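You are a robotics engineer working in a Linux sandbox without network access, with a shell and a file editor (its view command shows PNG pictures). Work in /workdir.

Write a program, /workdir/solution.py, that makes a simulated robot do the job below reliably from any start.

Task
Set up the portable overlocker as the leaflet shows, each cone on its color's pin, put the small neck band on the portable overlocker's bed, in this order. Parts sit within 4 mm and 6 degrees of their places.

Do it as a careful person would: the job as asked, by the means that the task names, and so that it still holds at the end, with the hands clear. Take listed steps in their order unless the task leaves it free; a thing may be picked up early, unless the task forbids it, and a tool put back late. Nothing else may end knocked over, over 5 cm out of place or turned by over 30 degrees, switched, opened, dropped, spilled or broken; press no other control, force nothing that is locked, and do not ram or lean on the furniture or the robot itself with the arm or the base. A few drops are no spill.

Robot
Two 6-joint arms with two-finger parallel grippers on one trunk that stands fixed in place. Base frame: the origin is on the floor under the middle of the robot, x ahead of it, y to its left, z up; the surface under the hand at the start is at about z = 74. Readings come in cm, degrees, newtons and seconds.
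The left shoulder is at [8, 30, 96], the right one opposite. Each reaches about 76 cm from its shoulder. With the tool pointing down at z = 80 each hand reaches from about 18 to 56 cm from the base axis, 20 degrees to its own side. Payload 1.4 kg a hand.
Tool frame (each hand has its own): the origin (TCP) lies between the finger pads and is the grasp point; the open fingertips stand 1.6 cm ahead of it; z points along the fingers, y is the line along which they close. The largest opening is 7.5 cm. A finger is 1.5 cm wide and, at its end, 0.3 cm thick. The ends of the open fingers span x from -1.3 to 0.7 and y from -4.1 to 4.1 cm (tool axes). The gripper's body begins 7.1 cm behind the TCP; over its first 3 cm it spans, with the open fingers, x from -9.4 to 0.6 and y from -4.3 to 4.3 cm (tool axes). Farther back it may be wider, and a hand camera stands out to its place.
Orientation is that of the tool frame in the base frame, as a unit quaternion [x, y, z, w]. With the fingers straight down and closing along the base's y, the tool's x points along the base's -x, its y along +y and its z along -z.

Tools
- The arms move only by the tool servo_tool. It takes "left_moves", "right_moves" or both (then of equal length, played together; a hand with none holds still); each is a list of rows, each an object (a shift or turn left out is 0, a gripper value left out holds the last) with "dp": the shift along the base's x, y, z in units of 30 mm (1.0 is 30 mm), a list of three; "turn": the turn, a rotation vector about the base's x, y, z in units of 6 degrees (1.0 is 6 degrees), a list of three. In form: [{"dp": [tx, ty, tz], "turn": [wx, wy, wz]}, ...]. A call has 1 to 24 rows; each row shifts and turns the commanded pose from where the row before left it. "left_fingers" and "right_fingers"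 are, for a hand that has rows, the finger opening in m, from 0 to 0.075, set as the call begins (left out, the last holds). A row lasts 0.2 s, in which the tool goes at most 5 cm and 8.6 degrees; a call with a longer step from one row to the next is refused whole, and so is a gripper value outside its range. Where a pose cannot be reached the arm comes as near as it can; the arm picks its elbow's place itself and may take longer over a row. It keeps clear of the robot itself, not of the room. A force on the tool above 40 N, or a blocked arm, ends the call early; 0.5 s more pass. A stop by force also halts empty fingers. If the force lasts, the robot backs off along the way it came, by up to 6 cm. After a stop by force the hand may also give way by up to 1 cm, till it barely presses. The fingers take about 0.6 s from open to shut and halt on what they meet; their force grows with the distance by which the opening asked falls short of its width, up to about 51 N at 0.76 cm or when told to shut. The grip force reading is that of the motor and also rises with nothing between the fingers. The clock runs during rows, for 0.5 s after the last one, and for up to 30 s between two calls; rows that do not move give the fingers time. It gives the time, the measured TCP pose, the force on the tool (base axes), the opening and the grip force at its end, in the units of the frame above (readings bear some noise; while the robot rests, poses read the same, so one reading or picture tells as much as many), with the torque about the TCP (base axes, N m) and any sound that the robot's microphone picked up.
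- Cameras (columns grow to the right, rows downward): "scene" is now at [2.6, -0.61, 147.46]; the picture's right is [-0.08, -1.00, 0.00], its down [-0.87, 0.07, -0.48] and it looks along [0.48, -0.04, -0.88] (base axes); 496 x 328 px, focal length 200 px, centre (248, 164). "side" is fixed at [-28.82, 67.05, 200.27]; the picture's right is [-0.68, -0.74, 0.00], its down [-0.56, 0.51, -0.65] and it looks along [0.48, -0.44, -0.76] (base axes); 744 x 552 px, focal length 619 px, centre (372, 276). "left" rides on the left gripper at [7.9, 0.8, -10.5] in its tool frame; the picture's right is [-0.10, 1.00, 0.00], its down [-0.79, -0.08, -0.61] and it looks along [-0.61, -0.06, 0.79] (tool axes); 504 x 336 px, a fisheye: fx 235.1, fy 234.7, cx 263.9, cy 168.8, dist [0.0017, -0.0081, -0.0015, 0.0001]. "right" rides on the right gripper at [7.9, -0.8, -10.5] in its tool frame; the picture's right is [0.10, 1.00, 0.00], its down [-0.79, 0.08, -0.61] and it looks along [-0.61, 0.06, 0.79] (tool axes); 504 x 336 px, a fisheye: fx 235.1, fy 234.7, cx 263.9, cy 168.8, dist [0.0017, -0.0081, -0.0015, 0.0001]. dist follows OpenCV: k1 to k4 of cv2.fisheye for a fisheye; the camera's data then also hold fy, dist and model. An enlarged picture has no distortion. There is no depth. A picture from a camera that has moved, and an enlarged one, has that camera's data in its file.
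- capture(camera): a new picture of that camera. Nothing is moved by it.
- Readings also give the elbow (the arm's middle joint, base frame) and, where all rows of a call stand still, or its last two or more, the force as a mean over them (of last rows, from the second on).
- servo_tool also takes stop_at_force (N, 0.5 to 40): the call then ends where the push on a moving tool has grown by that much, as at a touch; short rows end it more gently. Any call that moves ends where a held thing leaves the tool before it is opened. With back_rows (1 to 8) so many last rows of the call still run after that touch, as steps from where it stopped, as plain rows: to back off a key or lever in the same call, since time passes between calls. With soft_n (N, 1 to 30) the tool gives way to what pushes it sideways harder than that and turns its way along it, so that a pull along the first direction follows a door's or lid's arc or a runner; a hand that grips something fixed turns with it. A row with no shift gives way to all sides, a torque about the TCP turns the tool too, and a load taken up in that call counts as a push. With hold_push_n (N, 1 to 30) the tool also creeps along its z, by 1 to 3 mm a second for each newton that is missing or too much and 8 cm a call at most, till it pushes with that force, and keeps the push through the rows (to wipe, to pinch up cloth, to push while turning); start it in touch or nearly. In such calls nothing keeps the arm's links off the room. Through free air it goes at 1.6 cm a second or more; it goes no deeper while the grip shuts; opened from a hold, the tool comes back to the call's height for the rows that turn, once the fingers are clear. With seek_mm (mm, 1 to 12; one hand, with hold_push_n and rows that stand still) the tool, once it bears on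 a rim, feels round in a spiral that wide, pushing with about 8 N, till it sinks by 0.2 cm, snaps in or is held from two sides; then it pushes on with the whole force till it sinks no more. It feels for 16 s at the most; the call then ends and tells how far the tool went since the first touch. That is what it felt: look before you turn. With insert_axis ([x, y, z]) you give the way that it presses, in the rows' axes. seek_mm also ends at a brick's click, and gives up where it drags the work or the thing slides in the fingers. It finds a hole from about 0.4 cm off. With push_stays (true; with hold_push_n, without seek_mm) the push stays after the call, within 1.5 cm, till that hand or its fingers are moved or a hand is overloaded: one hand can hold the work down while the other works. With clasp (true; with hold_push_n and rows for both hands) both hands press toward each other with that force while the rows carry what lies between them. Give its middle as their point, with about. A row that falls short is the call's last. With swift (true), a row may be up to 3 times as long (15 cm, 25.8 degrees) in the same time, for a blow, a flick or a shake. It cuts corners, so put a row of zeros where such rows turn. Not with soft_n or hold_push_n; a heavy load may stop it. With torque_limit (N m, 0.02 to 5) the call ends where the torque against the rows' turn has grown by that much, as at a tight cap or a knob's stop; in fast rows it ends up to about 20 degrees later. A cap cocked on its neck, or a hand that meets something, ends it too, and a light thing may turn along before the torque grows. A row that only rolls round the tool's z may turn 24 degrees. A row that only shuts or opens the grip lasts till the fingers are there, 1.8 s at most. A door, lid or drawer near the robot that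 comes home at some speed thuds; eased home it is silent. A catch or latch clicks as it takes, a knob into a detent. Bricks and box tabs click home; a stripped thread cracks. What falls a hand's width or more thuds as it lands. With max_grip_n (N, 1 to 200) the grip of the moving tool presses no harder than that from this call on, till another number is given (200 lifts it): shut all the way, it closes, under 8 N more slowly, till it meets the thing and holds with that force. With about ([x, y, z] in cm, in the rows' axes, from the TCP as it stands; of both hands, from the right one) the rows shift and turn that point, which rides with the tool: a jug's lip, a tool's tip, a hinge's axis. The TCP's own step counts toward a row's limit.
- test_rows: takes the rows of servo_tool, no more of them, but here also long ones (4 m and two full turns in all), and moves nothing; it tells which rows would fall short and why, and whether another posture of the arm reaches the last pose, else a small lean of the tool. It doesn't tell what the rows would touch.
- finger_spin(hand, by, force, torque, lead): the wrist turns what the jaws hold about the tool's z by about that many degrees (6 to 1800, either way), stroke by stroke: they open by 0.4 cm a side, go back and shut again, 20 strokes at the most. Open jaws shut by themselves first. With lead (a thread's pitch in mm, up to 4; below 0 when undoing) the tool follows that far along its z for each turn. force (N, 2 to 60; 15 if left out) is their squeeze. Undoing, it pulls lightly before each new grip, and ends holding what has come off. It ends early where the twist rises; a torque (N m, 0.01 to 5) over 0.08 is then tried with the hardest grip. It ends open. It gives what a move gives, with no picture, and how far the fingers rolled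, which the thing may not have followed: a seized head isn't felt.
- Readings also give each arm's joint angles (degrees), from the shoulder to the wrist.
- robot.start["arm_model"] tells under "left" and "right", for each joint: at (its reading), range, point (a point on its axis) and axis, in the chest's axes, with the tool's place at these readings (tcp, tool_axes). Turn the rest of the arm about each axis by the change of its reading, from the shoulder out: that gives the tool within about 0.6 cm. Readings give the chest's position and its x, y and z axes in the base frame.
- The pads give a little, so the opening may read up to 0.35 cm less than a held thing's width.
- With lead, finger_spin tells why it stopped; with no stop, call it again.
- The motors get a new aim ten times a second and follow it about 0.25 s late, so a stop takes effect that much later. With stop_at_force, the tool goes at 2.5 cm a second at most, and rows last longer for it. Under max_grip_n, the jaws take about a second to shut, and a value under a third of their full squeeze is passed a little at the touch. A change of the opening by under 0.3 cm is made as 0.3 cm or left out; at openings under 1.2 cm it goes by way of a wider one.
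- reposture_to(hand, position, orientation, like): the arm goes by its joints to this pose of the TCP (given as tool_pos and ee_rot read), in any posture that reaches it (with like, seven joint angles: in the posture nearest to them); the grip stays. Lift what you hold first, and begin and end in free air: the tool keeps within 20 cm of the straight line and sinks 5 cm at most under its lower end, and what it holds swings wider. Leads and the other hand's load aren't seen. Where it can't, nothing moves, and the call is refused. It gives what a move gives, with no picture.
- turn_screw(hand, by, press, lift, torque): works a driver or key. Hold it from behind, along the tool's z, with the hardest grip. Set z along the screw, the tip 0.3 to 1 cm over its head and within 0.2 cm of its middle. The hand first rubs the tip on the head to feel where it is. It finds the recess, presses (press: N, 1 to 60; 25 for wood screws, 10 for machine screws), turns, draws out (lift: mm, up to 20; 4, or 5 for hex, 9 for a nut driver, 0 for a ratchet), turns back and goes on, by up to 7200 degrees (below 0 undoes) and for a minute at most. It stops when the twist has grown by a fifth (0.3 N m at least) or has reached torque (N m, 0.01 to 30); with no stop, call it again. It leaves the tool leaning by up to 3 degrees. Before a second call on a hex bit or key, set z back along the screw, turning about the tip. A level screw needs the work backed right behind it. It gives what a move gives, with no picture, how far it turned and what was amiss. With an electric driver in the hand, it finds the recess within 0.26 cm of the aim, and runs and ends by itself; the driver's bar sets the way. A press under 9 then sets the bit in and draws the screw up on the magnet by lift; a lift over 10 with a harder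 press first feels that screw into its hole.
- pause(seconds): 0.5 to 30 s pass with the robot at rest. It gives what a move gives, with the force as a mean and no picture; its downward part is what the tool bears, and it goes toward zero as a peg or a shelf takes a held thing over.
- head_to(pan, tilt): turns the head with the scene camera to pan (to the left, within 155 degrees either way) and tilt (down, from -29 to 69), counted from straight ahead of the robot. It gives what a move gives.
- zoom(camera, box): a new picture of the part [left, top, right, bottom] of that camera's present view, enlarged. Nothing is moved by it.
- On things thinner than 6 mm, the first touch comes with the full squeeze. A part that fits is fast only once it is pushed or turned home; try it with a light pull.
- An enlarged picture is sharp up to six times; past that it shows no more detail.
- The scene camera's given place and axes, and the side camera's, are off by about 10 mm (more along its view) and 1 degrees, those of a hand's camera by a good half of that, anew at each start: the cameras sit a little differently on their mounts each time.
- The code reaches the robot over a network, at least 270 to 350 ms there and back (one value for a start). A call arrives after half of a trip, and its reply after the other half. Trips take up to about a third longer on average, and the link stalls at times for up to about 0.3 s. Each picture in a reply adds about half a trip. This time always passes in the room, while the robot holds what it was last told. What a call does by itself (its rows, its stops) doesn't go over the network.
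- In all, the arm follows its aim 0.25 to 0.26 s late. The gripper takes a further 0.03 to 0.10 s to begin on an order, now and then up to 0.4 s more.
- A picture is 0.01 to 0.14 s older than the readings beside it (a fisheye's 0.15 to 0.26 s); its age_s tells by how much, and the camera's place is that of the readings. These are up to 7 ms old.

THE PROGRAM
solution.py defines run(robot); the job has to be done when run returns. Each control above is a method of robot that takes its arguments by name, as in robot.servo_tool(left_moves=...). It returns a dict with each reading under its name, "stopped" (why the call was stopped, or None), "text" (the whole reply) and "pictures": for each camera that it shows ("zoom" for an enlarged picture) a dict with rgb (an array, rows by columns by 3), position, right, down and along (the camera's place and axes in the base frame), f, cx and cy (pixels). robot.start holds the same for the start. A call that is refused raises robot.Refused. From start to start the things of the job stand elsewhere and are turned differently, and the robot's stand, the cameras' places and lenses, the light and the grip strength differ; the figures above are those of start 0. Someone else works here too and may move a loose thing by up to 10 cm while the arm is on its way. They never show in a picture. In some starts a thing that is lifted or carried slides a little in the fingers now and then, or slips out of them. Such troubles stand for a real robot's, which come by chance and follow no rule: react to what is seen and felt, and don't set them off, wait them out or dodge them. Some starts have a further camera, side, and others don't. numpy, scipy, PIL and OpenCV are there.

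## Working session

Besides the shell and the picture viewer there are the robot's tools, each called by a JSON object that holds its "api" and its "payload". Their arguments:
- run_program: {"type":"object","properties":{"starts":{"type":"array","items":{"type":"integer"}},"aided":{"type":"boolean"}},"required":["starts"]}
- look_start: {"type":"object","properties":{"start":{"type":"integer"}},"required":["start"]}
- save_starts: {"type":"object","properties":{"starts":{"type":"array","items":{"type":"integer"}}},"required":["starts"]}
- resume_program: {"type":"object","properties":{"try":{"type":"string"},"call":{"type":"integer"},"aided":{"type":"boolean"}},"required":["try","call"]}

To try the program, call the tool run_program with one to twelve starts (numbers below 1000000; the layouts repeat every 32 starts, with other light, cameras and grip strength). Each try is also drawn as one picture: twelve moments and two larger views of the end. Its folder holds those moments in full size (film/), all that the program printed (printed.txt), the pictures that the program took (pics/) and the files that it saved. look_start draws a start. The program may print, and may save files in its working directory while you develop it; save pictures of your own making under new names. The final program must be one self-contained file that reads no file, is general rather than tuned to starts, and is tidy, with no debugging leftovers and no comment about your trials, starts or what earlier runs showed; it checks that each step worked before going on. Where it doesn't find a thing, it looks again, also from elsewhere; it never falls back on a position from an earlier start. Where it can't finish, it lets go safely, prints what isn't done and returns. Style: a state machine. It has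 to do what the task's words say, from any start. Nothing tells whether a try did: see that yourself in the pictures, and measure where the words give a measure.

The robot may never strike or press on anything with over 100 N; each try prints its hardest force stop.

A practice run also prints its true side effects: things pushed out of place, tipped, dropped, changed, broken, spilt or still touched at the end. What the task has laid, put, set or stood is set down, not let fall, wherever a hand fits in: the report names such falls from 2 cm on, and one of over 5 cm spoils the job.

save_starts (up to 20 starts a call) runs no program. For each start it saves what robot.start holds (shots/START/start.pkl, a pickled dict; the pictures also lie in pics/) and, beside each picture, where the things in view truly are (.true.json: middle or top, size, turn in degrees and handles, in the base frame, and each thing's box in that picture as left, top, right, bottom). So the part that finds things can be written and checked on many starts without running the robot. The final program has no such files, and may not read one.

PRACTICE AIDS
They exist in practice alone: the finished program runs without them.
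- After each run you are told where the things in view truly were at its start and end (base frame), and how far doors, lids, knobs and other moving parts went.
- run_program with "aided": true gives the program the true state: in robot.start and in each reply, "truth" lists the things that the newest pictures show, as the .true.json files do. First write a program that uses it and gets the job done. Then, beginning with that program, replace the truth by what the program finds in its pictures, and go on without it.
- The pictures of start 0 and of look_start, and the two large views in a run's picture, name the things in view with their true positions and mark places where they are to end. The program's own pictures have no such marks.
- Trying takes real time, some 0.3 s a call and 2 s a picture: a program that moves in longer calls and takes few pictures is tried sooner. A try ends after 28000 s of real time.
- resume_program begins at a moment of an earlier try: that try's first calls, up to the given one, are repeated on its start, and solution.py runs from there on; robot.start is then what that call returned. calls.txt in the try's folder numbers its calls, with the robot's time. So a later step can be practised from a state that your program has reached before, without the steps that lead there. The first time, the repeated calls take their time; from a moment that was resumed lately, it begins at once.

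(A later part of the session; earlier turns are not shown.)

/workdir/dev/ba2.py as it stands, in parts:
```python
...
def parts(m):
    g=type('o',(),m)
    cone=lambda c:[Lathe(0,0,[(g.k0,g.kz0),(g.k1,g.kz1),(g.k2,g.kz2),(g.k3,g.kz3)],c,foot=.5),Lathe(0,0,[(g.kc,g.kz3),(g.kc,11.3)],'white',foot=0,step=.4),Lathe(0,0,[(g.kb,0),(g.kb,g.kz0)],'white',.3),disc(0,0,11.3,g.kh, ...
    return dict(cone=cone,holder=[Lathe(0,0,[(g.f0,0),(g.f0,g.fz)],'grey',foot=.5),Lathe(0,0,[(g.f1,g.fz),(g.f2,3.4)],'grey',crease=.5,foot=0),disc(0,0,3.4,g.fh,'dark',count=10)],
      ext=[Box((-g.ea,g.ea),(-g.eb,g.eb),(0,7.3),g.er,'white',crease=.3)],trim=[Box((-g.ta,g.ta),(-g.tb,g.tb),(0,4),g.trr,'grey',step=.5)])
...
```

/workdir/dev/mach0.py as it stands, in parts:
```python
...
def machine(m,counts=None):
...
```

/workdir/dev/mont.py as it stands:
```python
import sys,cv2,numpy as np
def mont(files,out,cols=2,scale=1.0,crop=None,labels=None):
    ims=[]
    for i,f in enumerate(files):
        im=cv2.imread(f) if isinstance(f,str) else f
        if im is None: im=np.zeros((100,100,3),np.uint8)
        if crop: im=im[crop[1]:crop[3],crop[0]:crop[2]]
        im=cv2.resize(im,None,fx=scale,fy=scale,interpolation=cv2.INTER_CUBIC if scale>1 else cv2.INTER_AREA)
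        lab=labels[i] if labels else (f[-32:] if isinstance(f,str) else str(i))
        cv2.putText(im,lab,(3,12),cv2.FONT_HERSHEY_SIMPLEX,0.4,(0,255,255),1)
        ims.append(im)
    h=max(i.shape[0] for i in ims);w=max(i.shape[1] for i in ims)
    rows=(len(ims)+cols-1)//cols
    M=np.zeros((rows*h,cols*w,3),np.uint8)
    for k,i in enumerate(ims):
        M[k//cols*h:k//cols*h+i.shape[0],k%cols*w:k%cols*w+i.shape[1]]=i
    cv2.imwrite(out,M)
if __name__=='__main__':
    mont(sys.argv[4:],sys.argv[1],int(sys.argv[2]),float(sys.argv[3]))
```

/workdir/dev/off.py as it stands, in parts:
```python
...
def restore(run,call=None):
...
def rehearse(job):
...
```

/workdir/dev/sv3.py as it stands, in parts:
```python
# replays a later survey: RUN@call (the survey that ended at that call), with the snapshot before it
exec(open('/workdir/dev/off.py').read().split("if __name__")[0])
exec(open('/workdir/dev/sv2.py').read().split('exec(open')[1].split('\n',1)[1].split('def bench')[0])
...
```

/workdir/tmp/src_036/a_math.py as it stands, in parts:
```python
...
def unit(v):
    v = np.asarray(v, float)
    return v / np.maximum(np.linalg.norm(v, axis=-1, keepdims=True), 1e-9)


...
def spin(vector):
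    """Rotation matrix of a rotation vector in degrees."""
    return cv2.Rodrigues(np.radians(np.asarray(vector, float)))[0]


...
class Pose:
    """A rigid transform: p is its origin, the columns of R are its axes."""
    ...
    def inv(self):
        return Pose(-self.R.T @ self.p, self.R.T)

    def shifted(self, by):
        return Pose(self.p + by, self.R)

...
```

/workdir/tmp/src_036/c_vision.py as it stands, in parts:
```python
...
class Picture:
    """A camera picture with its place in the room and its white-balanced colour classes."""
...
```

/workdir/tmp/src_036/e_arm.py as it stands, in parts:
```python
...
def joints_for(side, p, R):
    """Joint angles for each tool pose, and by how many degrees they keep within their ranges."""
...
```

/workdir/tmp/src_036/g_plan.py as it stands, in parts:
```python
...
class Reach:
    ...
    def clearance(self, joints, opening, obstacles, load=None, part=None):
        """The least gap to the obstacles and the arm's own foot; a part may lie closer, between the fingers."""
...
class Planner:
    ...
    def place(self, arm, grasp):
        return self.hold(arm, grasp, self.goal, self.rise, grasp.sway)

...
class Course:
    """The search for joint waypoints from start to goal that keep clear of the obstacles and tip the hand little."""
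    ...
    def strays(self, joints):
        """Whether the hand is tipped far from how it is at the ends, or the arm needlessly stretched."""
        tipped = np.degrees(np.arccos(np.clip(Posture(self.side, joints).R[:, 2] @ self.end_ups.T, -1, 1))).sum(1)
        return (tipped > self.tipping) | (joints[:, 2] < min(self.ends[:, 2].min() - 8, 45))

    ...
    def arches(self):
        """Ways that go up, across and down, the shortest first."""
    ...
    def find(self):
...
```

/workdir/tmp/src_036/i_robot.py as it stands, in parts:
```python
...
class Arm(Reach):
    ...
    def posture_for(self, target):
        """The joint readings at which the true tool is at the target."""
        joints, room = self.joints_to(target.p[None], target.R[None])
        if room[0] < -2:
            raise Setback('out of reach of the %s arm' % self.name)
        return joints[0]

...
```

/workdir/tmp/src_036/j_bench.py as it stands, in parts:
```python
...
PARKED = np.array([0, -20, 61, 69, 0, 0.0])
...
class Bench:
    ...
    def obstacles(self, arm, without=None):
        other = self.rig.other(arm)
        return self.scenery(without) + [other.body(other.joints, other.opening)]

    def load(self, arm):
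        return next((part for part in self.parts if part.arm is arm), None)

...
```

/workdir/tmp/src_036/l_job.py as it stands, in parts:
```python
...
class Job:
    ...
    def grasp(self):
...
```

```bash
cd /workdir; cat src/i_robot.py
```

```text
# --------------------------------------------------------------------------- driving the robot

STILL = {'dp': [0, 0, 0]}
MAX_ROWS = 24
GUARD = 25  # N; a force that the joints' friction does not feign
CREEP = 0.04  # cm a row for each newton of push
PANORAMA_SCALE = 3


class Setback(Exception):
    """A step did not work as planned."""


def row_of(twist):
    return {'dp': [float(v) / 3 for v in twist[:3]], 'turn': [float(v) / 6 for v in twist[3:]]}


def exposed_like(whole, tile):
    """The pixels of an enlarged picture, made as bright as they are in the whole one."""
    rgb, scale = np.asarray(tile['rgb'], np.float32), tile['f'] / whole.f[0]
    warp = np.c_[scale * np.eye(2), np.array([tile['cx'], tile['cy']]) - 0.5 - scale * whole.c]
    model = cv2.warpAffine(whole.image, warp, rgb.shape[1::-1], borderMode=cv2.BORDER_REPLICATE)
    wanted, present = (cv2.GaussianBlur(image.mean(2), (0, 0), 25) + 1 for image in (model, rgb))
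    return np.clip(rgb * (wanted / present)[..., None], 0, 255).astype(np.uint8)


class Arm(Reach):
    """An arm with its gripper and camera."""

    def __init__(self, rig, name, side):
        super().__init__(side)
        self.rig, self.name, self.joints = rig, name, None
        self.note(rig.robot.start)
        self.mount = self.given_mount = self.reading.inv() @ Picture(rig.robot.start['pictures'][name]).given
        self.white, self.calibrated = None, False
        self.exit = None  # the pose to which the hand draws back from close quarters

    def note(self, reply):
        """Takes over the readings; what was learnt of the last posture fades as the arm leaves it."""
        turn = Rotation.from_quat(reply[self.name + '_ee_rot']).as_matrix()
        self.reading = Pose(reply[self.name + '_tool_pos'], turn)
        self.opening, self.force = reply[self.name + '_opening'], np.array(reply[self.name + '_force'])
        before, self.joints = self.joints, joints_for(self.side, self.reading.p, self.reading.R)[0][0]
        if before is not None and norm(self.joints - before) > 0.15:
            fading = np.ones(len(self.errors))
            fading[-6:] = 0.97 * np.exp(-norm(self.joints - before) / 30)
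            self.errors = self.errors * fading
            self.doubt = self.doubt * np.outer(fading, fading) + np.diag(1 - fading ** 2)

    @property
    def modes(self):
        return Posture(self.side, self.joints).error_modes()[0]

    @property
    def tool(self):
        return self.reading.moved(self.modes @ self.errors)

    def bodies(self):
        """The hand, and the links with the camera, where they are now."""
        centres, radii = self.balls(self.joints, self.opening)
        chosen = np.r_[:len(LINK_RADII), -5:0]
        return [Body(hand_shapes(round(self.opening, 1)), self.tool), Body([Balls(centres[0, chosen], radii[chosen])])]

    def send(self, rows, opening=None, **options):
        if opening is not None:
            options[self.name + '_fingers'] = float(np.clip(opening, 0, MAX_OPENING)) / 100
        return self.rig.call('servo_tool', **{self.name + '_moves': rows}, **options)

    def fingers(self, opening, **options):
        return self.send([STILL] * 3, opening, **options)

    def follow(self, path, speed):
        """Runs along joint waypoints at about speed cm a row, slower at ends and bends; tells if the hand arrived."""
        fine = np.vstack([a + np.outer(np.arange(50) / 50, b - a) for a, b in zip(path, path[1:])] + [path[-1]])
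        posture = Posture(self.side, fine)
        turns = np.linalg.norm(spin_of(posture.R[1:] @ posture.R[:-1].transpose(0, 2, 1)), axis=1)
        shifts, bending = np.linalg.norm(np.diff(posture.p, axis=0), axis=1), np.abs(np.diff(fine[:, :3], axis=0)).max(1)
        steps = np.max([shifts, turns / 2, bending / 1.8], axis=0) / speed
        done = np.cumsum(steps) - steps / 2
        legs = np.diff(posture.p[::50], axis=0)
        bends = [done[50 * k] for k in range(1, len(legs)) if angle_between(legs[k - 1], legs[k]) > 40]
        steps = steps / np.clip(np.sqrt(np.abs(done[:, None] - [0, *bends, steps.sum()]).min(1) / 1.5), 0.35, 1)
        clock = np.r_[0, np.cumsum(steps)]
        ticks = np.linspace(0, clock[-1], int(clock[-1]) + 2)[1:]
        posture = Posture(self.side, np.array([np.interp(ticks, clock, column) for column in fine.T]).T)
        poses = [Pose(p, R) for p, R in zip(posture.p, posture.R)]
        for batch in np.array_split(np.arange(len(poses)), -(-len(poses) // MAX_ROWS)):
            stops = [self.reading] + [poses[k] for k in batch]
            reply = self.send([row_of(a.twist_to(b)) for a, b in zip(stops, stops[1:])])
            miss = self.reading.twist_to(stops[-1])
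            if reply['stopped'] or norm(miss[:3]) > 1.5 or norm(miss[3:]) > 4:
                return False
        return True

    def posture_for(self, target):
        """The joint readings at which the true tool is at the target."""
        joints, room = self.joints_to(target.p[None], target.R[None])
        if room[0] < -2:
            raise Setback('out of reach of the %s arm' % self.name)
        return joints[0]

    def twist_to(self, target):
        """The change of the reading that brings the true tool to the target."""
        posture = Posture(self.side, self.posture_for(target))
        return self.reading.twist_to(Pose(posture.p[0], posture.R[0]))

    def glide(self, target, speed=1.5, **options):
        """Goes straight to the target at speed cm a row."""
        twist = self.twist_to(target)
        count = min(int(max(norm(twist[:3]), norm(twist[3:]) / 2.5) / speed) + 1, MAX_ROWS)
        return self.send([row_of(twist / count)] * count, **options)

    def settle(self, target):
        """Glides to the target, and again while the hand lies off; tells if it got there."""
        for _ in range(3):
            if self.glide(target, stop_at_force=GUARD)['stopped']:
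                return False
            if norm(self.tool.p - target.p) < 0.2:
                break
        return norm(self.tool.p - target.p) < 0.7

    def creep(self, depth, push):
        """Sinks till the hand bears on something with this push, or by about depth."""
        floor, sunk = self.tool.p[2] - depth, np.inf
        while sunk > 0.1 and self.tool.p[2] > floor:
            before = self.tool.p[2]
            count = int(np.clip((before - floor) / (CREEP * push), 6, MAX_ROWS))
            self.send([STILL] * count, hold_push_n=push, insert_axis=[0, 0, -1])
            sunk = before - self.tool.p[2]

    def picture(self):
        """A picture of the hand's camera, taken when the arm has come to rest."""
        place = self.reading(self.given_mount.p)
        for _ in range(4):
            picture = Picture(self.rig.call('capture', camera=self.name)['pictures'][self.name], self.white)
            if norm(picture.given.p - place) < 0.08:
                break
            place = picture.given.p
            self.rig.call('pause', seconds=0.5)
        picture.blockers = [self.bodies()[0], *self.rig.other(self).bodies()]
        self.place(picture)
        return picture

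    def close_up(self, picture, point, half):
        """An enlargement round a point of the picture that was just taken."""
        centre = np.clip(picture.project(point), half, np.array(picture.free.shape[::-1]) - half)
        enlarged = Picture(self.rig.enlarged(self.name, centre - half, 2 * half), picture.white)
        enlarged.blockers = list(picture.blockers)
        self.place(enlarged)
        return enlarged

    def place(self, picture):
        """Gives a picture that was taken in the present posture its true place."""
        picture.pose = (picture.given @ self.given_mount.inv()).moved(self.modes @ self.errors) @ self.mount
        picture.blockers[0] = self.bodies()[0]

    def find_mount(self, picture):
        """Finds from the fingers' outline where the camera truly sits; tells how well that fitted."""
        picture.pose, blockers, picture.blockers = self.given_mount, picture.blockers, []
        fit = fit_pose(Body(finger_edges(self.opening)), [picture], spread(0.55, 0.4), pivot=self.given_mount.p)
        picture.blockers = blockers
        return fit.quality, fit.pose.inv() @ self.given_mount

    def learn(self, picture, landmark, others):
        """Corrects the error modes by how a body of known place lies in the hand's picture; a poor fit widens the doubt."""
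        modes, tool, best, needed = self.modes, self.tool, None, 0.3
        for doubt in (self.doubt, self.doubt + 0.08 * np.eye(len(self.doubt))):
            span = modes @ doubt @ modes.T
            unsure = np.trace(span[:3, :3]) > 0.15 or np.trace(span[3:, 3:]) > 0.8
            fit = fit_pose(landmark, [picture], span, others, tool.p, search=unsure)
            if fit.quality > needed and fit.agreed > (35 if unsure else 25):
                best = fit, doubt, span
            if fit.quality > 0.6:
                break
            needed = max(fit.quality + 0.1, 0.35)
        if not best:
            return 0.0
        fit, doubt, span = best
        link = doubt @ modes.T
        self.errors = self.errors + link @ np.linalg.solve(span, tool.twist_to(landmark.pose @ fit.pose.inv() @ tool))
        self.doubt = doubt - link @ fit.information @ np.linalg.solve(np.eye(6) + span @ fit.information, link.T)
        self.place(picture)
        return fit.quality


class Rig:
    """The robot's arms and its scene camera."""

    def __init__(self, robot):
        self.robot = robot
        self.arms = [Arm(self, 'left', 1), Arm(self, 'right', -1)]
        self.askew = Pose()  # the scene camera's true pose in its given one
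        self.view = None  # its last whole picture

    def other(self, arm):
        return self.arms[arm is self.arms[0]]

    def call(self, control, **arguments):
        reply = getattr(self.robot, control)(**arguments)
        if 'left_tool_pos' in reply:
            for arm in self.arms:
                arm.note(reply)
        return reply

    def enlarged(self, camera, corner, size):
        return self.call('zoom', camera=camera, box=[float(v) for v in np.r_[corner, corner + size]])['pictures']['zoom']

    def place(self, picture):
        """Gives a picture of the scene camera its true place, and the arms that stand in its way."""
        picture.pose = picture.given @ self.askew
        picture.blockers = [body for arm in self.arms for body in arm.bodies()]
        return picture

    def close_up(self, point):
        """The scene camera's sharpest picture round a point."""
        size = np.array(self.view.free.shape[::-1])
        corner = np.clip(self.view.project(point) - size / 12, 0, size * 5 / 6)
        return self.place(Picture(self.enlarged('scene', corner, size / 6)))

    def panorama(self, points):
        """One sharp picture of the scene camera that holds these points, put together from enlarged ones."""
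        whole = self.view = self.place(Picture(self.call('capture', camera='scene')['pictures']['scene']))
        pixels, size = whole.project(points), np.array(whole.free.shape[::-1])
        low, high = np.clip(pixels.min(0), 0, size), np.clip(pixels.max(0), 0, size)
        tile = size / PANORAMA_SCALE
        counts = np.clip(np.ceil((high - low) / tile - 0.1), 1, PANORAMA_SCALE).astype(int)
        corner = np.clip((low + high - counts * tile) / 2, 0, size - counts * tile)
        tiles = [[self.enlarged('scene', corner + tile * (column, row), tile) for column in range(counts[0])]
                 for row in range(counts[1])]
        rgb = np.vstack([np.hstack([exposed_like(whole, t) for t in row]) for row in tiles])
        return self.place(Picture({**tiles[0][0], 'rgb': rgb}))
```

```bash
cd /workdir; tail -8 runs/038_start28/calls.txt | cut -c1-400; cat runs/038_start28/printed.txt | tail -5; ls runs/038_start28/pics | tail -5; cat dev/lib.py
```

```text
125 263.6 s capture
126 264.9 s servo_tool
127 265.8 s servo_tool
128 266.8 s servo_tool
129 268.6 s servo_tool
130 269.6 s servo_tool
131 271.2 s servo_tool
132 273.2 s servo_tool
setback: no free way for the right arm
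setback: no free way for the right arm
setback: no free way for the right arm
not done: bed extension, trim catcher, cone holder, cone holder, cone holder, cone holder, blue cone, green cone, red cone, yellow cone, thread tree, neck band
real 242s, cpu 115s, 132 calls, 602 MB
145_right.png
149_right.json
149_right.png
151_right.json
151_right.png
import glob,os
import resource; resource.setrlimit(resource.RLIMIT_AS,(3000<<20,3000<<20)); os.environ["OPENBLAS_NUM_THREADS"]="1"
for f in sorted(glob.glob('/workdir/src/[a-z]_*.py')): exec(compile(open(f).read(),f,'exec'))
import pickle,sys,time,json
sys.path.insert(0,'/workdir/dev')
from mont import mont
np.set_printoptions(suppress=True,precision=2,linewidth=170)
def draw(pic,bodies,scale=1,others=(),gamma=1,shade=True):
    im=(255*(pic.rgb[...,::-1]/255.)**gamma).astype(np.uint8)
    if shade: im[pic.free==0,1]=np.minimum(im[pic.free==0,1],235)+20
    im=cv2.resize(im,None,fx=scale,fy=scale,interpolation=cv2.INTER_CUBIC)
    for b in bodies:
        e=Edges(pic,b,[o for o in bodies if o is not b]+list(others),b.pose.p)
        for u,w in zip(e.pixels,e.crease):
            cv2.circle(im,tuple(np.round(((u+.5)*scale-.5)*8).astype(int)),7,(255,255,0) if w else (255,0,255),-1,cv2.LINE_AA,3)
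    return im
def load(f): return pickle.load(open(f,'rb'))
def first(d): return list(d['pictures'].values())[0]
def toolpose(d,h): return Pose(d[h+'_tool_pos'],Rotation.from_quat(d[h+'_ee_rot']).as_matrix())
```

View /workdir/runs/038_start28/film.png

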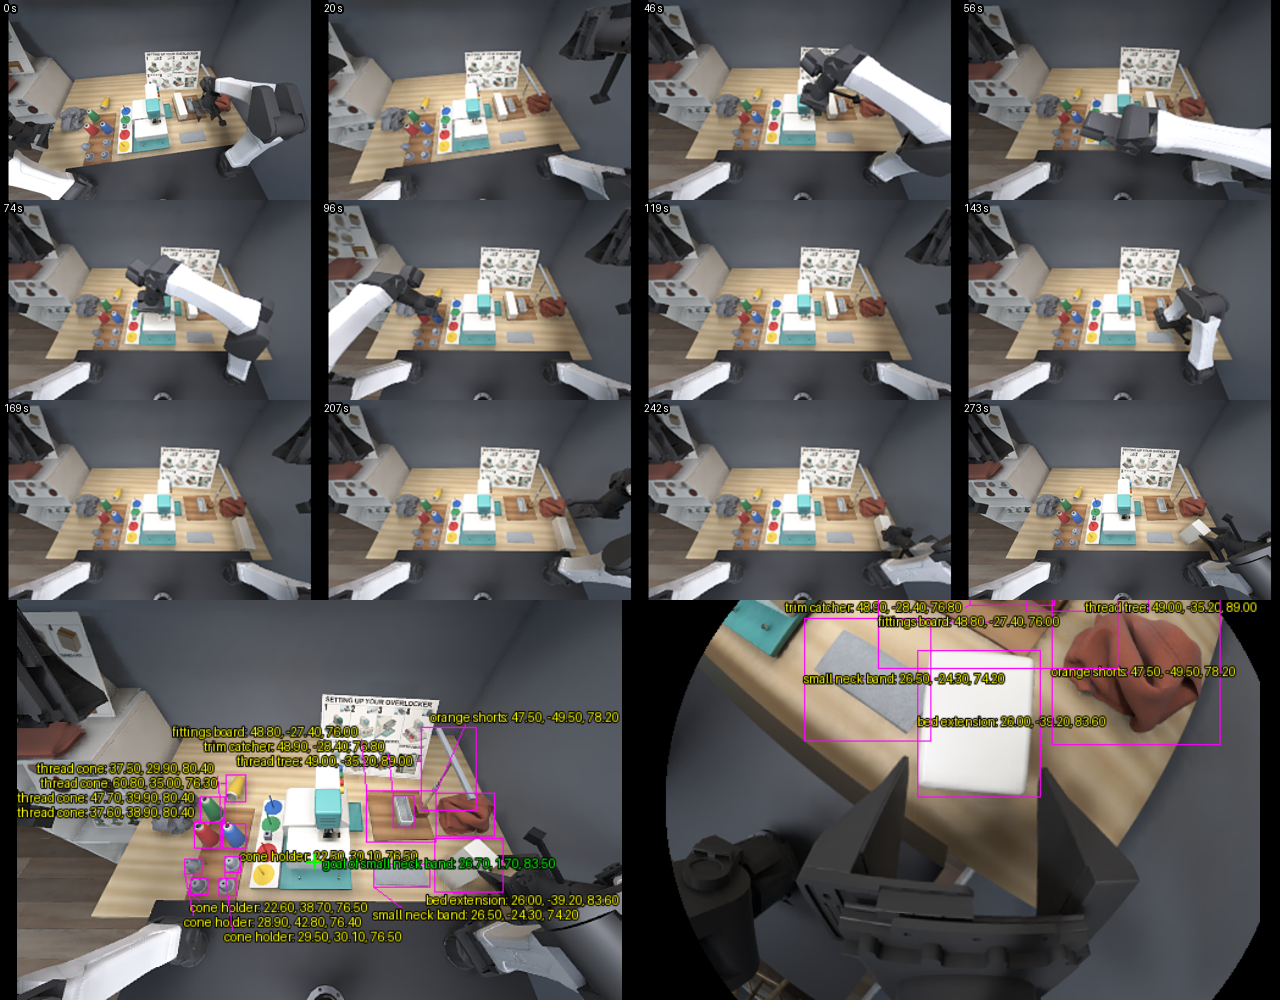

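```bash
cd /workdir; cat > tmp/nf.py <<'E'
import sys; sys.argv=sys.argv[:1]
exec(open('/workdir/dev/off.py').read())
job=restore('038_start28',105); print(rehearse(job))
l,part,arm=job.leg,job.part,job.leg.arm
tool=l.place.tool.shifted(l.place.way); print(tool.p,l.place.way)
q=arm.posture_for(tool); print(q, arm.posture_for(l.place.tool))
part.pose=l.target
c=Course(arm,q,PARKED,l.grasp.opening,job.hands.obstacles(arm),None); print(c.end_gaps,c.tipping)
for b in job.hands.obstacles(arm): print(arm.clearance(q[None],7.3,[b]),end=' ')
print(arm.clearance(q[None],7.3,[]))
J=np.linspace(q,PARKED,30); print(c.clearance(J)); print(c.strays(J)); print(len(c.arches()))
print(c.find())
E
python tmp/nf.py; sed -n 1,75p src/e_arm.py
```

```text
no way to bring the bed extension to its place 6s


# --------------------------------------------------------------------------- the arms' build

# Joints: azimuth, shoulder, elbow, wrist pitch, wrist yaw, roll.
JOINT_LOW = np.array([-125, -85, 14, -88, -84, -118.0])
JOINT_HIGH = np.array([125, 112, 170, 88, 84, 118.0])
UPPER_ARM, FOREARM, FOREARM_OFFSET, WRIST_LINK = 26.4, 24.5, 6.0, 7.43
WRIST_TO_TCP, HAND_WEIGHT_AT = np.array([4.4, 0, 16.6]), np.array([1.5, 0, 6])
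POINTING_DOWN = np.diag([-1.0, 1, -1])
MAX_OPENING, FINGER_TIP = 7.5, 1.6


def about(axis, angles):
    """Rotation matrices about a coordinate axis (0, 1 or 2), one for each angle."""
    angles = np.radians(np.asarray(angles, float))
    a, b = (axis + 1) % 3, (axis + 2) % 3
    result = np.zeros(angles.shape + (3, 3))
    result[..., axis, axis] = 1
    result[..., a, a] = result[..., b, b] = np.cos(angles)
    result[..., b, a], result[..., a, b] = np.sin(angles), -np.sin(angles)
    return result


def aimed(yaw, tilt):
    """The tool's axes when its fingers lean from straight down by tilt, toward the heading yaw."""
    return about(2, yaw) @ about(1, -tilt) @ POINTING_DOWN


def arm_base(side):
    return np.array([6.0, 30.0 * side, 96.0])


class Posture:
    """Where the links of an arm are, for each row of joint angles."""

    def __init__(self, side, joints):
        self.side, self.joints = side, np.atleast_2d(joints)
        azimuth, shoulder, elbow, pitch, yaw, roll = self.joints.T
        plane = about(2, azimuth)
        self.outward, self.hinge = plane[:, :, 0], plane[:, :, 1]
        self.shoulder = arm_base(side) + 2 * self.outward
        self.elbow = self.shoulder + UPPER_ARM * self.leaning(shoulder)
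        self.forearm = self.elbow + FOREARM_OFFSET * self.leaning(shoulder + elbow - 90)
        self.pitch = self.forearm + FOREARM * self.leaning(shoulder + elbow)
        self.wrist = self.pitch + WRIST_LINK * self.leaning(shoulder + elbow + pitch)
        pitched = plane @ about(1, shoulder + elbow + pitch - 180) @ POINTING_DOWN
        self.yaw_axis = pitched[:, :, 0]
        self.R = pitched @ about(0, yaw) @ about(2, roll)
        self.p = self.wrist + self.R @ WRIST_TO_TCP

    def leaning(self, angles):
        return np.sin(np.radians(angles))[:, None] * self.outward + np.cos(np.radians(angles))[:, None] * Z

    def turning(self, axes, centres):
        """The tool's twist per degree about these axes."""
        axes = np.broadcast_to(axes, self.p.shape)
        return np.c_[np.radians(np.cross(axes, self.p - centres)), axes]

    def error_modes(self):
        """Twists by which the true tool may differ from its reading, each at its usual size."""
        base, zero = arm_base(self.side), np.zeros_like(self.p)
        azimuth = np.radians(self.joints[:, :1])
        swivel, nod = self.turning(Z, base), self.turning(self.hinge, self.pitch)
        overhang = ((self.p - self.pitch) * self.outward).sum(1, keepdims=True) / 15
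        sideways = (np.cross(self.R @ HAND_WEIGHT_AT, -Z) * self.yaw_axis).sum(1, keepdims=True) / 3
        lean, wag = self.turning(self.hinge, self.shoulder), self.turning(self.yaw_axis, self.wrist)
        modes = [0.15 * lean * np.sin(np.radians(self.joints[:, 1:2])), 0.12 * wag * sideways,
                 0.3 * swivel, 0.15 * swivel * np.sin(azimuth), 0.15 * swivel * np.cos(azimuth),
                 0.35 * lean, 0.4 * self.turning(self.hinge, self.elbow), 2.1 * nod, 0.35 * nod * overhang,
                 1.4 * wag, 2.3 * self.turning(self.R[:, :, 2], self.wrist),
                 0.15 * np.c_[zero, self.hinge * self.joints[:, 1:2] / 45]]
        for k, axis in enumerate(np.eye(3)):
            modes += [0.25 * np.c_[self.R[:, :, k], zero], 0.35 * np.c_[zero, self.R[:, :, k]],
                      0.9 * np.c_[zero + axis, zero], 0.5 * self.turning(axis, base), 0.35 * np.c_[zero, zero + axis]]Traceback (most recent call last):
  File "/workdir/tmp/nf.py", line 4, in <module>
    l,part,arm=job.leg,job.part,job.leg.arm
                                ^^^^^^^^^^^
AttributeError: 'NoneType' object has no attribute 'arm'
```

```bash
cd /workdir; cat > tmp/nf.py <<'E'
import sys; sys.argv=sys.argv[:1]
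exec(open('/workdir/dev/off.py').read())
job=restore('038_start28',105)
part=job.hands.parts[0]; arm=job.arms[1]
d=json.load(open('runs/038_start28/pics/151_right.json')); d['rgb']=np.zeros((336,504,3),np.uint8)
reading=Picture(d).given@arm.given_mount.inv()
print(reading.p,reading.R[:,2])
M=job.hands.machine.pose
R=spin(-150*Z)@spin(90*Y)
for sgn in (1,-1):
  R=spin(30*Z)@spin(sgn*90*Y); print(R[:,2])
R=spin(30*Z)@spin(90*Y)
part.pose=Pose(np.array([21.83,-43.07,83.6]),R); print(part.middle)
q0=joints_for(-1,reading.p,reading.R)[0][0]
for way in (-reading.R[:,2],unit(Z-reading.R[:,2]),Z):
    tool=reading.shifted(-3*Z+7*way)
    q,room=joints_for(-1,tool.p,tool.R); q=q[0]; print(tool.p,q,room)
    c=Course(arm,q,PARKED,7.3,job.hands.obstacles(arm),None); print(c.end_gaps,c.tipping)
    for b in job.hands.obstacles(arm): print(arm.clearance(q[None],7.3,[b]),end=' ')
    print(arm.clearance(q[None],7.3,[]))
    J=np.linspace(q,PARKED,30); print(c.clearance(J)); print(c.strays(J).astype(int)); print(len(c.arches()))
    print(c.find())
E
python tmp/nf.py
```

```text
[ 23.55 -41.01  88.18] [ 0.44  0.22 -0.87]
[0.87 0.5  0.  ]
[-0.87 -0.5   0.  ]
[ 24.99 -41.24  83.6 ]
[ 20.43 -42.56  91.26] [-78.29 -10.88 140.73  58.46 -28.73  69.11] [17.2]
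[0.35 2.5 ] 209.73871250585108
[0.35] [3.] [0.78] [3.] [3.] [3.] [3.] [3.] [3.] [3.] [3.] [3.] [3.] [3.] [3.] [3.] [3.] [3.] [3.] [3.]
[ 0.35  0.   -0.21 -0.28 -0.35 -0.3  -0.1   0.24  0.72  1.23  1.6   2.13  2.8   3.    3.    3.    3.    3.    3.    3.    3.    3.    3.    3.    3.    3.    3.    3.
  3.    2.5 ]
[0 0 0 0 0 0 0 0 0 0 0 0 0 0 0 0 0 0 0 0 0 0 0 0 0 0 0 0 0 0]
0
[array([-78.29, -10.88, 140.73,  58.46, -28.73,  69.11]), array([-74.69, -24.71, 138.39,  61.17,  -6.18,  56.26]), array([-56.06, -25.01, 119.24,  63.37,  -2.3 ,  41.16]), array([-52.46, -24.84, 115.52,  63.75,  -1.92,  38.41]), array([-15.1 , -21.43,  76.69,  67.5 ,  -0.49,  11.03]), array([  0., -20.,  61.,  69.,   0.,   0.])]
[ 21.94 -41.81  91.95] [-73.18 -13.49 140.86  58.12 -29.34  74.91] [16.49]
[0.51 2.5 ] 209.73871250585108
[1.35] [3.] [0.51] [3.] [3.] [3.] [3.] [3.] [3.] [3.] [3.] [3.] [3.] [3.] [3.] [3.] [3.] [3.] [3.] [3.]
[ 0.51  0.57 -0.16 -0.72 -0.11  0.74  1.32  1.71  2.23  2.56  2.94  3.    3.    3.    3.    3.    3.    3.    3.    3.    3.    3.    3.    3.    3.    3.    3.    3.
  3.    2.5 ]
[0 0 0 0 0 0 0 0 0 0 0 0 0 0 0 0 0 0 0 0 0 0 0 0 0 0 0 0 0 0]
0
[array([-73.18, -13.49, 140.86,  58.12, -29.34,  74.91]), array([-77.24, -15.49, 139.3 ,  59.9 , -27.98,  71.72]), array([-77.43, -16.76, 138.16,  60.41, -28.21,  67.91]), array([-77.4 , -18.95, 136.11,  61.21, -28.83,  60.71]), array([-77.36, -18.99, 136.07,  61.22, -28.86,  60.53]), array([-71.9 , -22.9 , 131.12,  61.29, -33.13,  38.94]), array([-68.5 , -23.04, 127.84,  61.63, -32.01,  35.86]), array([  0., -20.,  61.,  69.,   0.,   0.])]
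[ 23.55 -41.01  92.18] [-67.53 -15.35 141.55  56.1  -29.72  81.38] [16.06]
[0.64 2.5 ] 209.73871250585108
[2.49] [3.] [0.64] [3.] [3.] [3.] [3.] [3.] [3.] [3.] [3.] [3.] [3.] [3.] [3.] [3.] [3.] [3.] [3.] [3.]
[ 0.64  0.4  -0.37 -0.58  0.24  1.12  2.06  3.    3.    3.    3.    3.    3.    3.    3.    3.    3.    3.    3.    3.    3.    3.    3.    3.    3.    3.    3.    3.
  3.    2.5 ]
[0 0 0 0 0 0 0 0 0 0 0 0 0 0 0 0 0 0 0 0 0 0 0 0 0 0 0 0 0 0]
0
None
```

```bash
cd /workdir; cat dev/x_faces.py dev/x_drop.py dev/mk; ls runs/039_start22 runs/039_start22/pics | head -60; cat runs/039_start22/log.txt | cut -c1-200; grep -n "def extension_shapes" -A12 src/d_models.py; grep -n "def catcher_shapes" -A10 src/d_models.py
```

```text
def start(self):
    h=self.hands; part=h.parts[0]; keep=part.pose; out=[]
    for sign,d in ((1,(22,38)),(-1,(22,38)),(1,(16,24)),(-1,(16,24))):
        axis=keep.R[:,2]*sign; part.pose=keep
        p=h.look_at(part.middle+3.7*axis+np.outer([-5,0,5],keep.R[:,0]),d,lambda j,e:-8*unit(e-part.middle)@axis,part)
        if p is None: say('none',sign); continue
        h.refit(part,[p],spread(.7,1.5)); say('face',sign,unit(p.pose.p-part.middle)@axis,norm(p.pose.p-part.middle))
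        x,y=np.meshgrid(np.linspace(-5,5,21),np.linspace(-1.8,1.8,19))
        s=np.median(Picture.sample(p.value,p.project(part.pose(np.dstack([x,y,0*x+3.65*(1+sign)])))),axis=1); say((100*s/s.mean()).round().astype(int))
    return State.END
Job.plan=start
# practice only: the first carried part is let fall, turned by about TEST_TURN; only that step is done
_lf=leaflet
def leaflet():
    L=_lf(); k=[i for i,s in enumerate(L) if TEST_PART in s[0].name][0]
    first=[L[k][0]]; return [first]+[s for i,s in enumerate(L) if i!=k]+([L[k][1:]] if L[k][1:] else [])
_carry=Job.carry; _once=[RESUME is None]
def carry(self):
    if not _once[0] or RESUME: return _carry(self)
    _once[0]=False
    hands,part,arm=self.hands,self.part,self.leg.arm
    g=np.random.default_rng(int(self.robot.start['pictures']['scene']['rgb'].sum()))
    lo,hi,h=TEST_TURN[g.integers(len(TEST_TURN))]
    points,room=hands.spots
    for k in range(3000):
        need=8 if k<500 else 5
        ok=np.flatnonzero((room>need)&(points[:,0]<60)&(abs(points[:,1]+20)<32)); pt=points[g.choice(ok)]
        R=spin(g.uniform(0,360)*Z)@spin(g.uniform(lo,hi)*(X if g.random()<.75 else spin(g.uniform(0,360)*Z)@X))
        low=min((part.kind.skin-part.kind.middle)@R[2])
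        pose=Pose(pt+(h+k/200-low)*Z-R@part.kind.middle,R); tool=pose@part.grip.inv()
        j,r=arm.joints_to(tool.p[None],tool.R[None])
        if r[0]>5 and arm.clearance(j,7.5,hands.obstacles(arm,part),part.grip(part.kind.skin))[0]>1:
            c=Course(arm,arm.joints,j[0],arm.opening,hands.obstacles(arm,part),part.grip(part.kind.skin))
            if c.find(): break
    say('TEST drop',pose.p,f'tilt {pose.tilt:.0f} k{k}')
    hands.travel_to(arm,j[0]); arm.fingers(7.5); arm.send([STILL]*3); arm.glide(arm.tool.shifted(-4*arm.tool.R[:,2]+2*Z)); arm.fingers(0); part.ride()
    if TEST_LOOK:
        part.lose(); hands.park(arm); hands.survey()
        t=[t for t in DBG['truth'] if t['name'].split()[-1]==part.name.split()[-1]][0]; say('TEST',t); c=np.array(t['centre'])
        for d in (X,Y,-X,-Y):
            hands.look_at(c+np.array([X,Y,-X,-Y]),(20,32),lambda joints,eyes:-8*unit(eyes-c)@unit(d+.7*Z))
        return State.END
    raise Setback('the arm did not arrive (test)')
Job.carry=carry
_chk=Job.check
def chk(self):
    _chk(self); return State.END
Job.check=chk
SETBACKS_A_STEP=8
#!/bin/bash
# dev/mk PART TURNS LOOK [resume]
cd /workdir; echo "TEST_PART='$1'; TEST_TURN=$2; TEST_LOOK=$3" > dev/x_cfg.py; python dev/build.py dbg x_cfg x_drop $4
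runs/039_start22:
calls.txt
film
film.png
fits.pkl
log.txt
o0113_extension0.jpg
o0118_extension0.jpg
o0123_extension0.jpg
o0128_extension0.jpg
pics
printed.txt

runs/039_start22/pics:
136_zoom.json
136_zoom.png
139_right.json
139_right.png
141_right.json
141_right.png
144_right.json
144_right.png
147_right.json
147_right.png
150_right.json
150_right.png
152_right.json
152_right.png
156_right.json
156_right.png
158_right.json
158_right.png
[113|245|65] refit bed extension q0.60 at [ -9.85 -56.64   2.99] t88.7 y179.1 d2.86/0.7 err [-0.15  2.71  0.38] true tilt 90 yaw 90.0
[113|245|65] face 1 0.6386031450884359 25.75280327021825
[113|245|65] [100 100 100 100 100 100 100 100 100 100 100 100 100 100 100 100 100 100  96]
[118|256|70] refit bed extension q0.67 at [ -8.84 -60.62   3.01] t87.5 y177.3 d1.72/1.7 err [ 0.76 -1.27  0.47] true tilt 90 yaw 90.0
[118|256|71] face -1 0.6645144630781377 31.498208117463946
[118|256|71] [109 109 108 107 106 105 104 103 102 101 100  99  97  96  95  92  91  90  88]
[123|268|77] refit bed extension q0.49 at [ -9.97 -59.74   3.11] t89.7 y178.7 d0.56/1.5 err [-0.28 -0.39  0.43] true tilt 90 yaw 90.0
[123|268|77] face 1 0.6255658361563231 20.563390827999157
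[123|268|77] [110 112 115 119 126 131 131 124 108  95  89  84  81  81  81  80  79  78  77]
[128|280|82] learn right q0.00 n0 
[128|280|82] refit bed extension q0.74 at [ -9.89 -60.3    3.22] t89.2 y179.2 d1.04/1.4 err [-0.17 -0.95  0.57] true tilt 90 yaw 90.0
[128|280|82] face -1 0.7506917784658655 25.34548234810727
[128|280|82] [108 108 107 106 104 104 102 102 102 101 100  99  98  97  96  94  93  90  88]
50:def extension_shapes():
51-    return [Box((-9.6, 9.6), (-2.75, 2.75), (0, 7.3), 0.35, 'white', crease=0.3)]
52-
53-
54-def catcher_shapes():
55-    core = (4.92, 1.67)
56-    shell = Lathe(0, 0, [(0.28, 0), (0.49, 0.09), (0.58, 0.3), (0.58, 4)], 'grey', core=core)
57-    shell.solid = False
58-    return [shell, Patch(0, 0, 4.01, 0.32, 'lit', 0.7, core, mouth=True), Patch(0, 0, 4.01, 0.56, 'lit', 0.5, core),
59-            Box((-5.1, 5.1), (-1.85, 1.85), (0, 0.25), weight=0),
60-            *(Box((-5.2, 5.2), (2.0 * s, 2.25 * s), (0.4, 4), weight=0) for s in (1, -1)),
61-            *(Box((5.25 * s, 5.5 * s), (-1.95, 1.95), (0.4, 4), weight=0) for s in (1, -1))]
62-
54:def catcher_shapes():
55-    core = (4.92, 1.67)
56-    shell = Lathe(0, 0, [(0.28, 0), (0.49, 0.09), (0.58, 0.3), (0.58, 4)], 'grey', core=core)
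57-    shell.solid = False
58-    return [shell, Patch(0, 0, 4.01, 0.32, 'lit', 0.7, core, mouth=True), Patch(0, 0, 4.01, 0.56, 'lit', 0.5, core),
59-            Box((-5.1, 5.1), (-1.85, 1.85), (0, 0.25), weight=0),
60-            *(Box((-5.2, 5.2), (2.0 * s, 2.25 * s), (0.4, 4), weight=0) for s in (1, -1)),
61-            *(Box((5.25 * s, 5.5 * s), (-1.95, 1.95), (0.4, 4), weight=0) for s in (1, -1))]
62-
63-
64-def tree_shapes():
```

```bash
cd /workdir; sed -n 1,120p src/c_vision.py; sed -n 96,135p src/h_survey.py
```

```text
# --------------------------------------------------------------------------- pictures

CONE_COLOURS = ('blue', 'green', 'red', 'yellow')
COLOUR_NAMES = CONE_COLOURS + ('teal', 'white', 'grey', 'pale', 'dark', 'metal', 'lit')
HUES = {  # hue, its half range and the least saturation
    'blue': (218, 18, 0.36), 'green': (137, 20, 0.28), 'red': (356, 12, 0.36), 'yellow': (50, 11, 0.52),
    'teal': (178, 19, 0.22), 'wood': (37, 18, 0.15)}


def ramp(value, zero, one):
    return np.clip((value - zero) / (one - zero), 0, 1)


CLIPPED = 248


def white_in(rgb):
    """The colour of well-lit white in a picture that shows some."""
    pixels = np.asarray(rgb)[::2, ::2].reshape(-1, 3) + 1.0
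    least = pixels.min(1)
    low, high = np.percentile(least, [95, 99])
    white = np.median(pixels[(least >= low) & (least <= high)], 0)
    for _ in range(3):
        shade = pixels / white
        plain = pixels[(np.ptp(shade, axis=1) < 0.13 * shade.max(1)) & (shade.min(1) > 0.6) & (pixels.max(1) < CLIPPED)]
        if len(plain) > 100:
            cast = np.median(plain / plain.mean(1, keepdims=True), 0)
            white = cast * white.min() / cast.min()
    return white


def round_kernel(radius):
    return cv2.getStructuringElement(cv2.MORPH_ELLIPSE, (2 * radius + 1,) * 2)


class Picture:
    """A camera picture with its place in the room and its white-balanced colour classes."""

    def __init__(self, data, white=None):
        self.rgb = np.asarray(data['rgb'])
        self.f = np.array([data['f'], data.get('fy', data['f'])], float)
        self.c = np.array([data['cx'], data['cy']], float) - 0.5
        self.dist = data.get('dist')
        u, _, v = np.linalg.svd(np.array([data['right'], data['down'], data['along']], float).T)
        self.given = self.pose = Pose(data['position'], u @ v)
        self.image = cv2.GaussianBlur(self.rgb.astype(np.float32), (0, 0), 0.6)
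        self.free = np.ones(self.rgb.shape[:2], np.uint8)
        self.free[:2], self.free[-2:], self.free[:, :2], self.free[:, -2:] = 0, 0, 0, 0
        if self.dist is not None:
            rows, columns = np.indices(self.free.shape)
            self.free[np.hypot(columns - self.c[0], rows - self.c[1]) > 1.06 * self.f[0]] = 0
        self.white = np.asarray(white_in(self.rgb) if white is None else white, np.float32)
        self.hue, self.saturation, self.value = cv2.split(cv2.cvtColor((self.image + 2) / self.white, cv2.COLOR_RGB2HSV))
        self.blockers, self.classes = [], {}

    def colour(self, name, blur=0.0):
        """How much each pixel looks like the colour, from 0 to 1."""
        if (name, blur) not in self.classes:
            if blur:
                share = cv2.GaussianBlur(self.colour(name), (0, 0), blur)
            elif name in HUES:
                hue, spread, least = HUES[name]
                share = (ramp(np.abs(wrap(self.hue - hue)), spread + 4, spread - 4)
                         * ramp(self.saturation, least - 0.07, least + 0.07) * ramp(self.value, 0.1, 0.2))
            elif name == 'white':
                share = ramp(self.saturation, 0.32, 0.2) * ramp(self.value, 0.34, 0.58) * (1 - self.colour('wood'))
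            elif name == 'grey':
                cold = ramp(np.abs(wrap(self.hue - 215)), 70, 40)
                bright = ramp(self.value - 0.2 * cold * ramp(self.saturation, 0.02, 0.08), 0.75, 0.9)
                share = (ramp(self.saturation - 0.1 * cold, 0.28, 0.16) * ramp(self.value, 0.08, 0.22)
                         * (1 - 0.6 * bright) * (1 - self.colour('wood')))
            elif name == 'pale':
                share = np.maximum(self.colour('white'), 0.35 * self.colour('grey'))
            elif name == 'dark':
                share = ramp(self.value, 0.5, 0.28) * ramp(self.saturation * self.value, 0.2, 0.1)
            elif name == 'lit':
                share = ramp(self.value / cv2.GaussianBlur(self.value, (0, 0), 3), 0.98, 1.07)
            else:
                share = np.full_like(self.hue, 0.5)
            self.classes[name, blur] = share.astype(np.float32)
        return self.classes[name, blur]

    def bend(self, angle):
        k, square = self.dist, angle * angle
        return 1 + square * (k[0] + square * (k[1] + square * (k[2] + square * k[3])))

    def project(self, points):
        local = self.pose.local(points)
        if self.dist is None:
            return local[..., :2] / np.maximum(local[..., 2:], 0.05) * self.f + self.c
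        radius = np.maximum(np.hypot(local[..., 0], local[..., 1]), 1e-9)
        angle = np.minimum(np.arctan2(radius, local[..., 2]), 1.6)
        return local[..., :2] * (angle * self.bend(angle) / radius)[..., None] * self.f + self.c

    def rays(self, pixels):
        flat = (np.asarray(pixels, float) - self.c) / self.f
        if self.dist is None:
            return unit(np.concatenate([flat, np.ones_like(flat[..., :1])], -1)) @ self.pose.R.T
        angle = radius = np.maximum(np.linalg.norm(flat, axis=-1, keepdims=True), 1e-9)
        for _ in range(4):
            angle = radius / self.bend(angle)
        return np.concatenate([flat / radius * np.sin(angle), np.cos(angle)], -1) @ self.pose.R.T

    def on_level(self, pixels, z):
        """Where the pixels' rays meet the level plane at height z."""
        rays = self.rays(pixels)
        return self.pose.p + rays * ((z - self.pose.p[2]) / np.minimum(rays[..., 2:], -1e-3))

    @staticmethod
    def sample(image, pixels):
        pixels = np.clip(pixels, -9, 9999).astype(np.float32)
        flat = pixels.reshape(-1, 1, 2) if pixels.ndim != 3 else pixels
        return cv2.remap(image, flat, None, cv2.INTER_LINEAR).reshape(pixels.shape[:-1] + image.shape[2:])

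    def shows(self, pixels):
        return self.sample(self.free, pixels) > 0 if len(pixels) else np.zeros(0, bool)

    def silhouette(self, body, margin=0):
def sight(picture, kind, pose, others):
    """The likeness and pose of a part that is expected to rest near this pose."""
    tilt = 5 if kind.round or pose.tilt > 45 else 1
    doubt = kind.unspun(spread((0.5, 0.5, 0.4), (tilt, tilt, 4)), pose)
    fit = fit_pose(kind.body.at(pose), [picture], doubt, others, pose(kind.middle))
    odds = 1.0 if pose.tilt < 45 else 0.85 ** (len(kind.rests) - 1) if kind.round else 0.92
    return odds * likeness(picture, kind, fit, others), fit.pose


def changes(picture, before):
    """A mask of where the picture differs from an earlier one of the same view."""
    if before is None or before.free.shape != picture.free.shape or norm(before.c - picture.c) > 1:
        return np.zeros(picture.free.shape, bool)
    old, new = (np.log(cv2.GaussianBlur(p.image, (0, 0), 1.5) + 25) for p in (before, picture))
    return grown(opened(np.abs(new - old - np.median(new - old, (0, 1))).max(2) > 0.13, 3), 5)


def supports(picture, pixel, height, bodies):
    """The levels of the table and the bodies on which a point at this pixel may stand so high."""
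    levels = np.arange(TABLE_TOP + 14, TABLE_TOP + 1.5, -0.2)
    feet, gaps = picture.on_level(pixel, levels[:, None] + height) - height * Z, np.ones(len(levels))
    for body in bodies:
        body.limit(feet, gaps)
    return [TABLE_TOP + BOARD / 2, *levels[1:][np.diff((gaps < 0.1).astype(int)) > 0]]


def sightings(picture, kind, table, open_area, others, count, fallen):
    """Likenesses and poses, the best first, of where parts of this kind may lie; fallen ones also on the others."""
    mark, sizes = kind.mark, np.sort(kind.showy.high - kind.showy.low)
    scale = picture.f[0] / (picture.pose.p[2] - TABLE_TOP - mark[2])
    share = picture.colour(kind.colour)
    share = share * (open_area & ~opened(closed(share * open_area > 0.3, 6), 0.65 * scale * norm(sizes[:2])))
    guesses, table = [], np.minimum(table, [[FARTHEST], [np.inf]])
    for rest in kind.rests if fallen or kind.round else kind.rests[:1]:
        height = rest(mark)[2]
        for spot in peaks(share * over_table(picture, table, BOARD / 2 + height), int(np.clip(4 * sizes[2], 24, 45)), 20):
            guesses += [Pose(picture.on_level(spot, level + height) - R @ mark, R)
                        for level in supports(picture, spot, height, others if fallen else []) for R in kind.turnings(rest, 15)]
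    found = []
    for _, pose in likely_poses(picture, kind.body, guesses, np.clip(0.3 * sizes[2], 1.5, 3.5), 5, others):
```

```bash
cd /workdir; cd runs/039_start22/pics; python ../../../dev/mont.py /workdir/tmp/m.png 2 1.3 141_right.png 147_right.png 152_right.png 158_right.png
```

```text
(no output)
```

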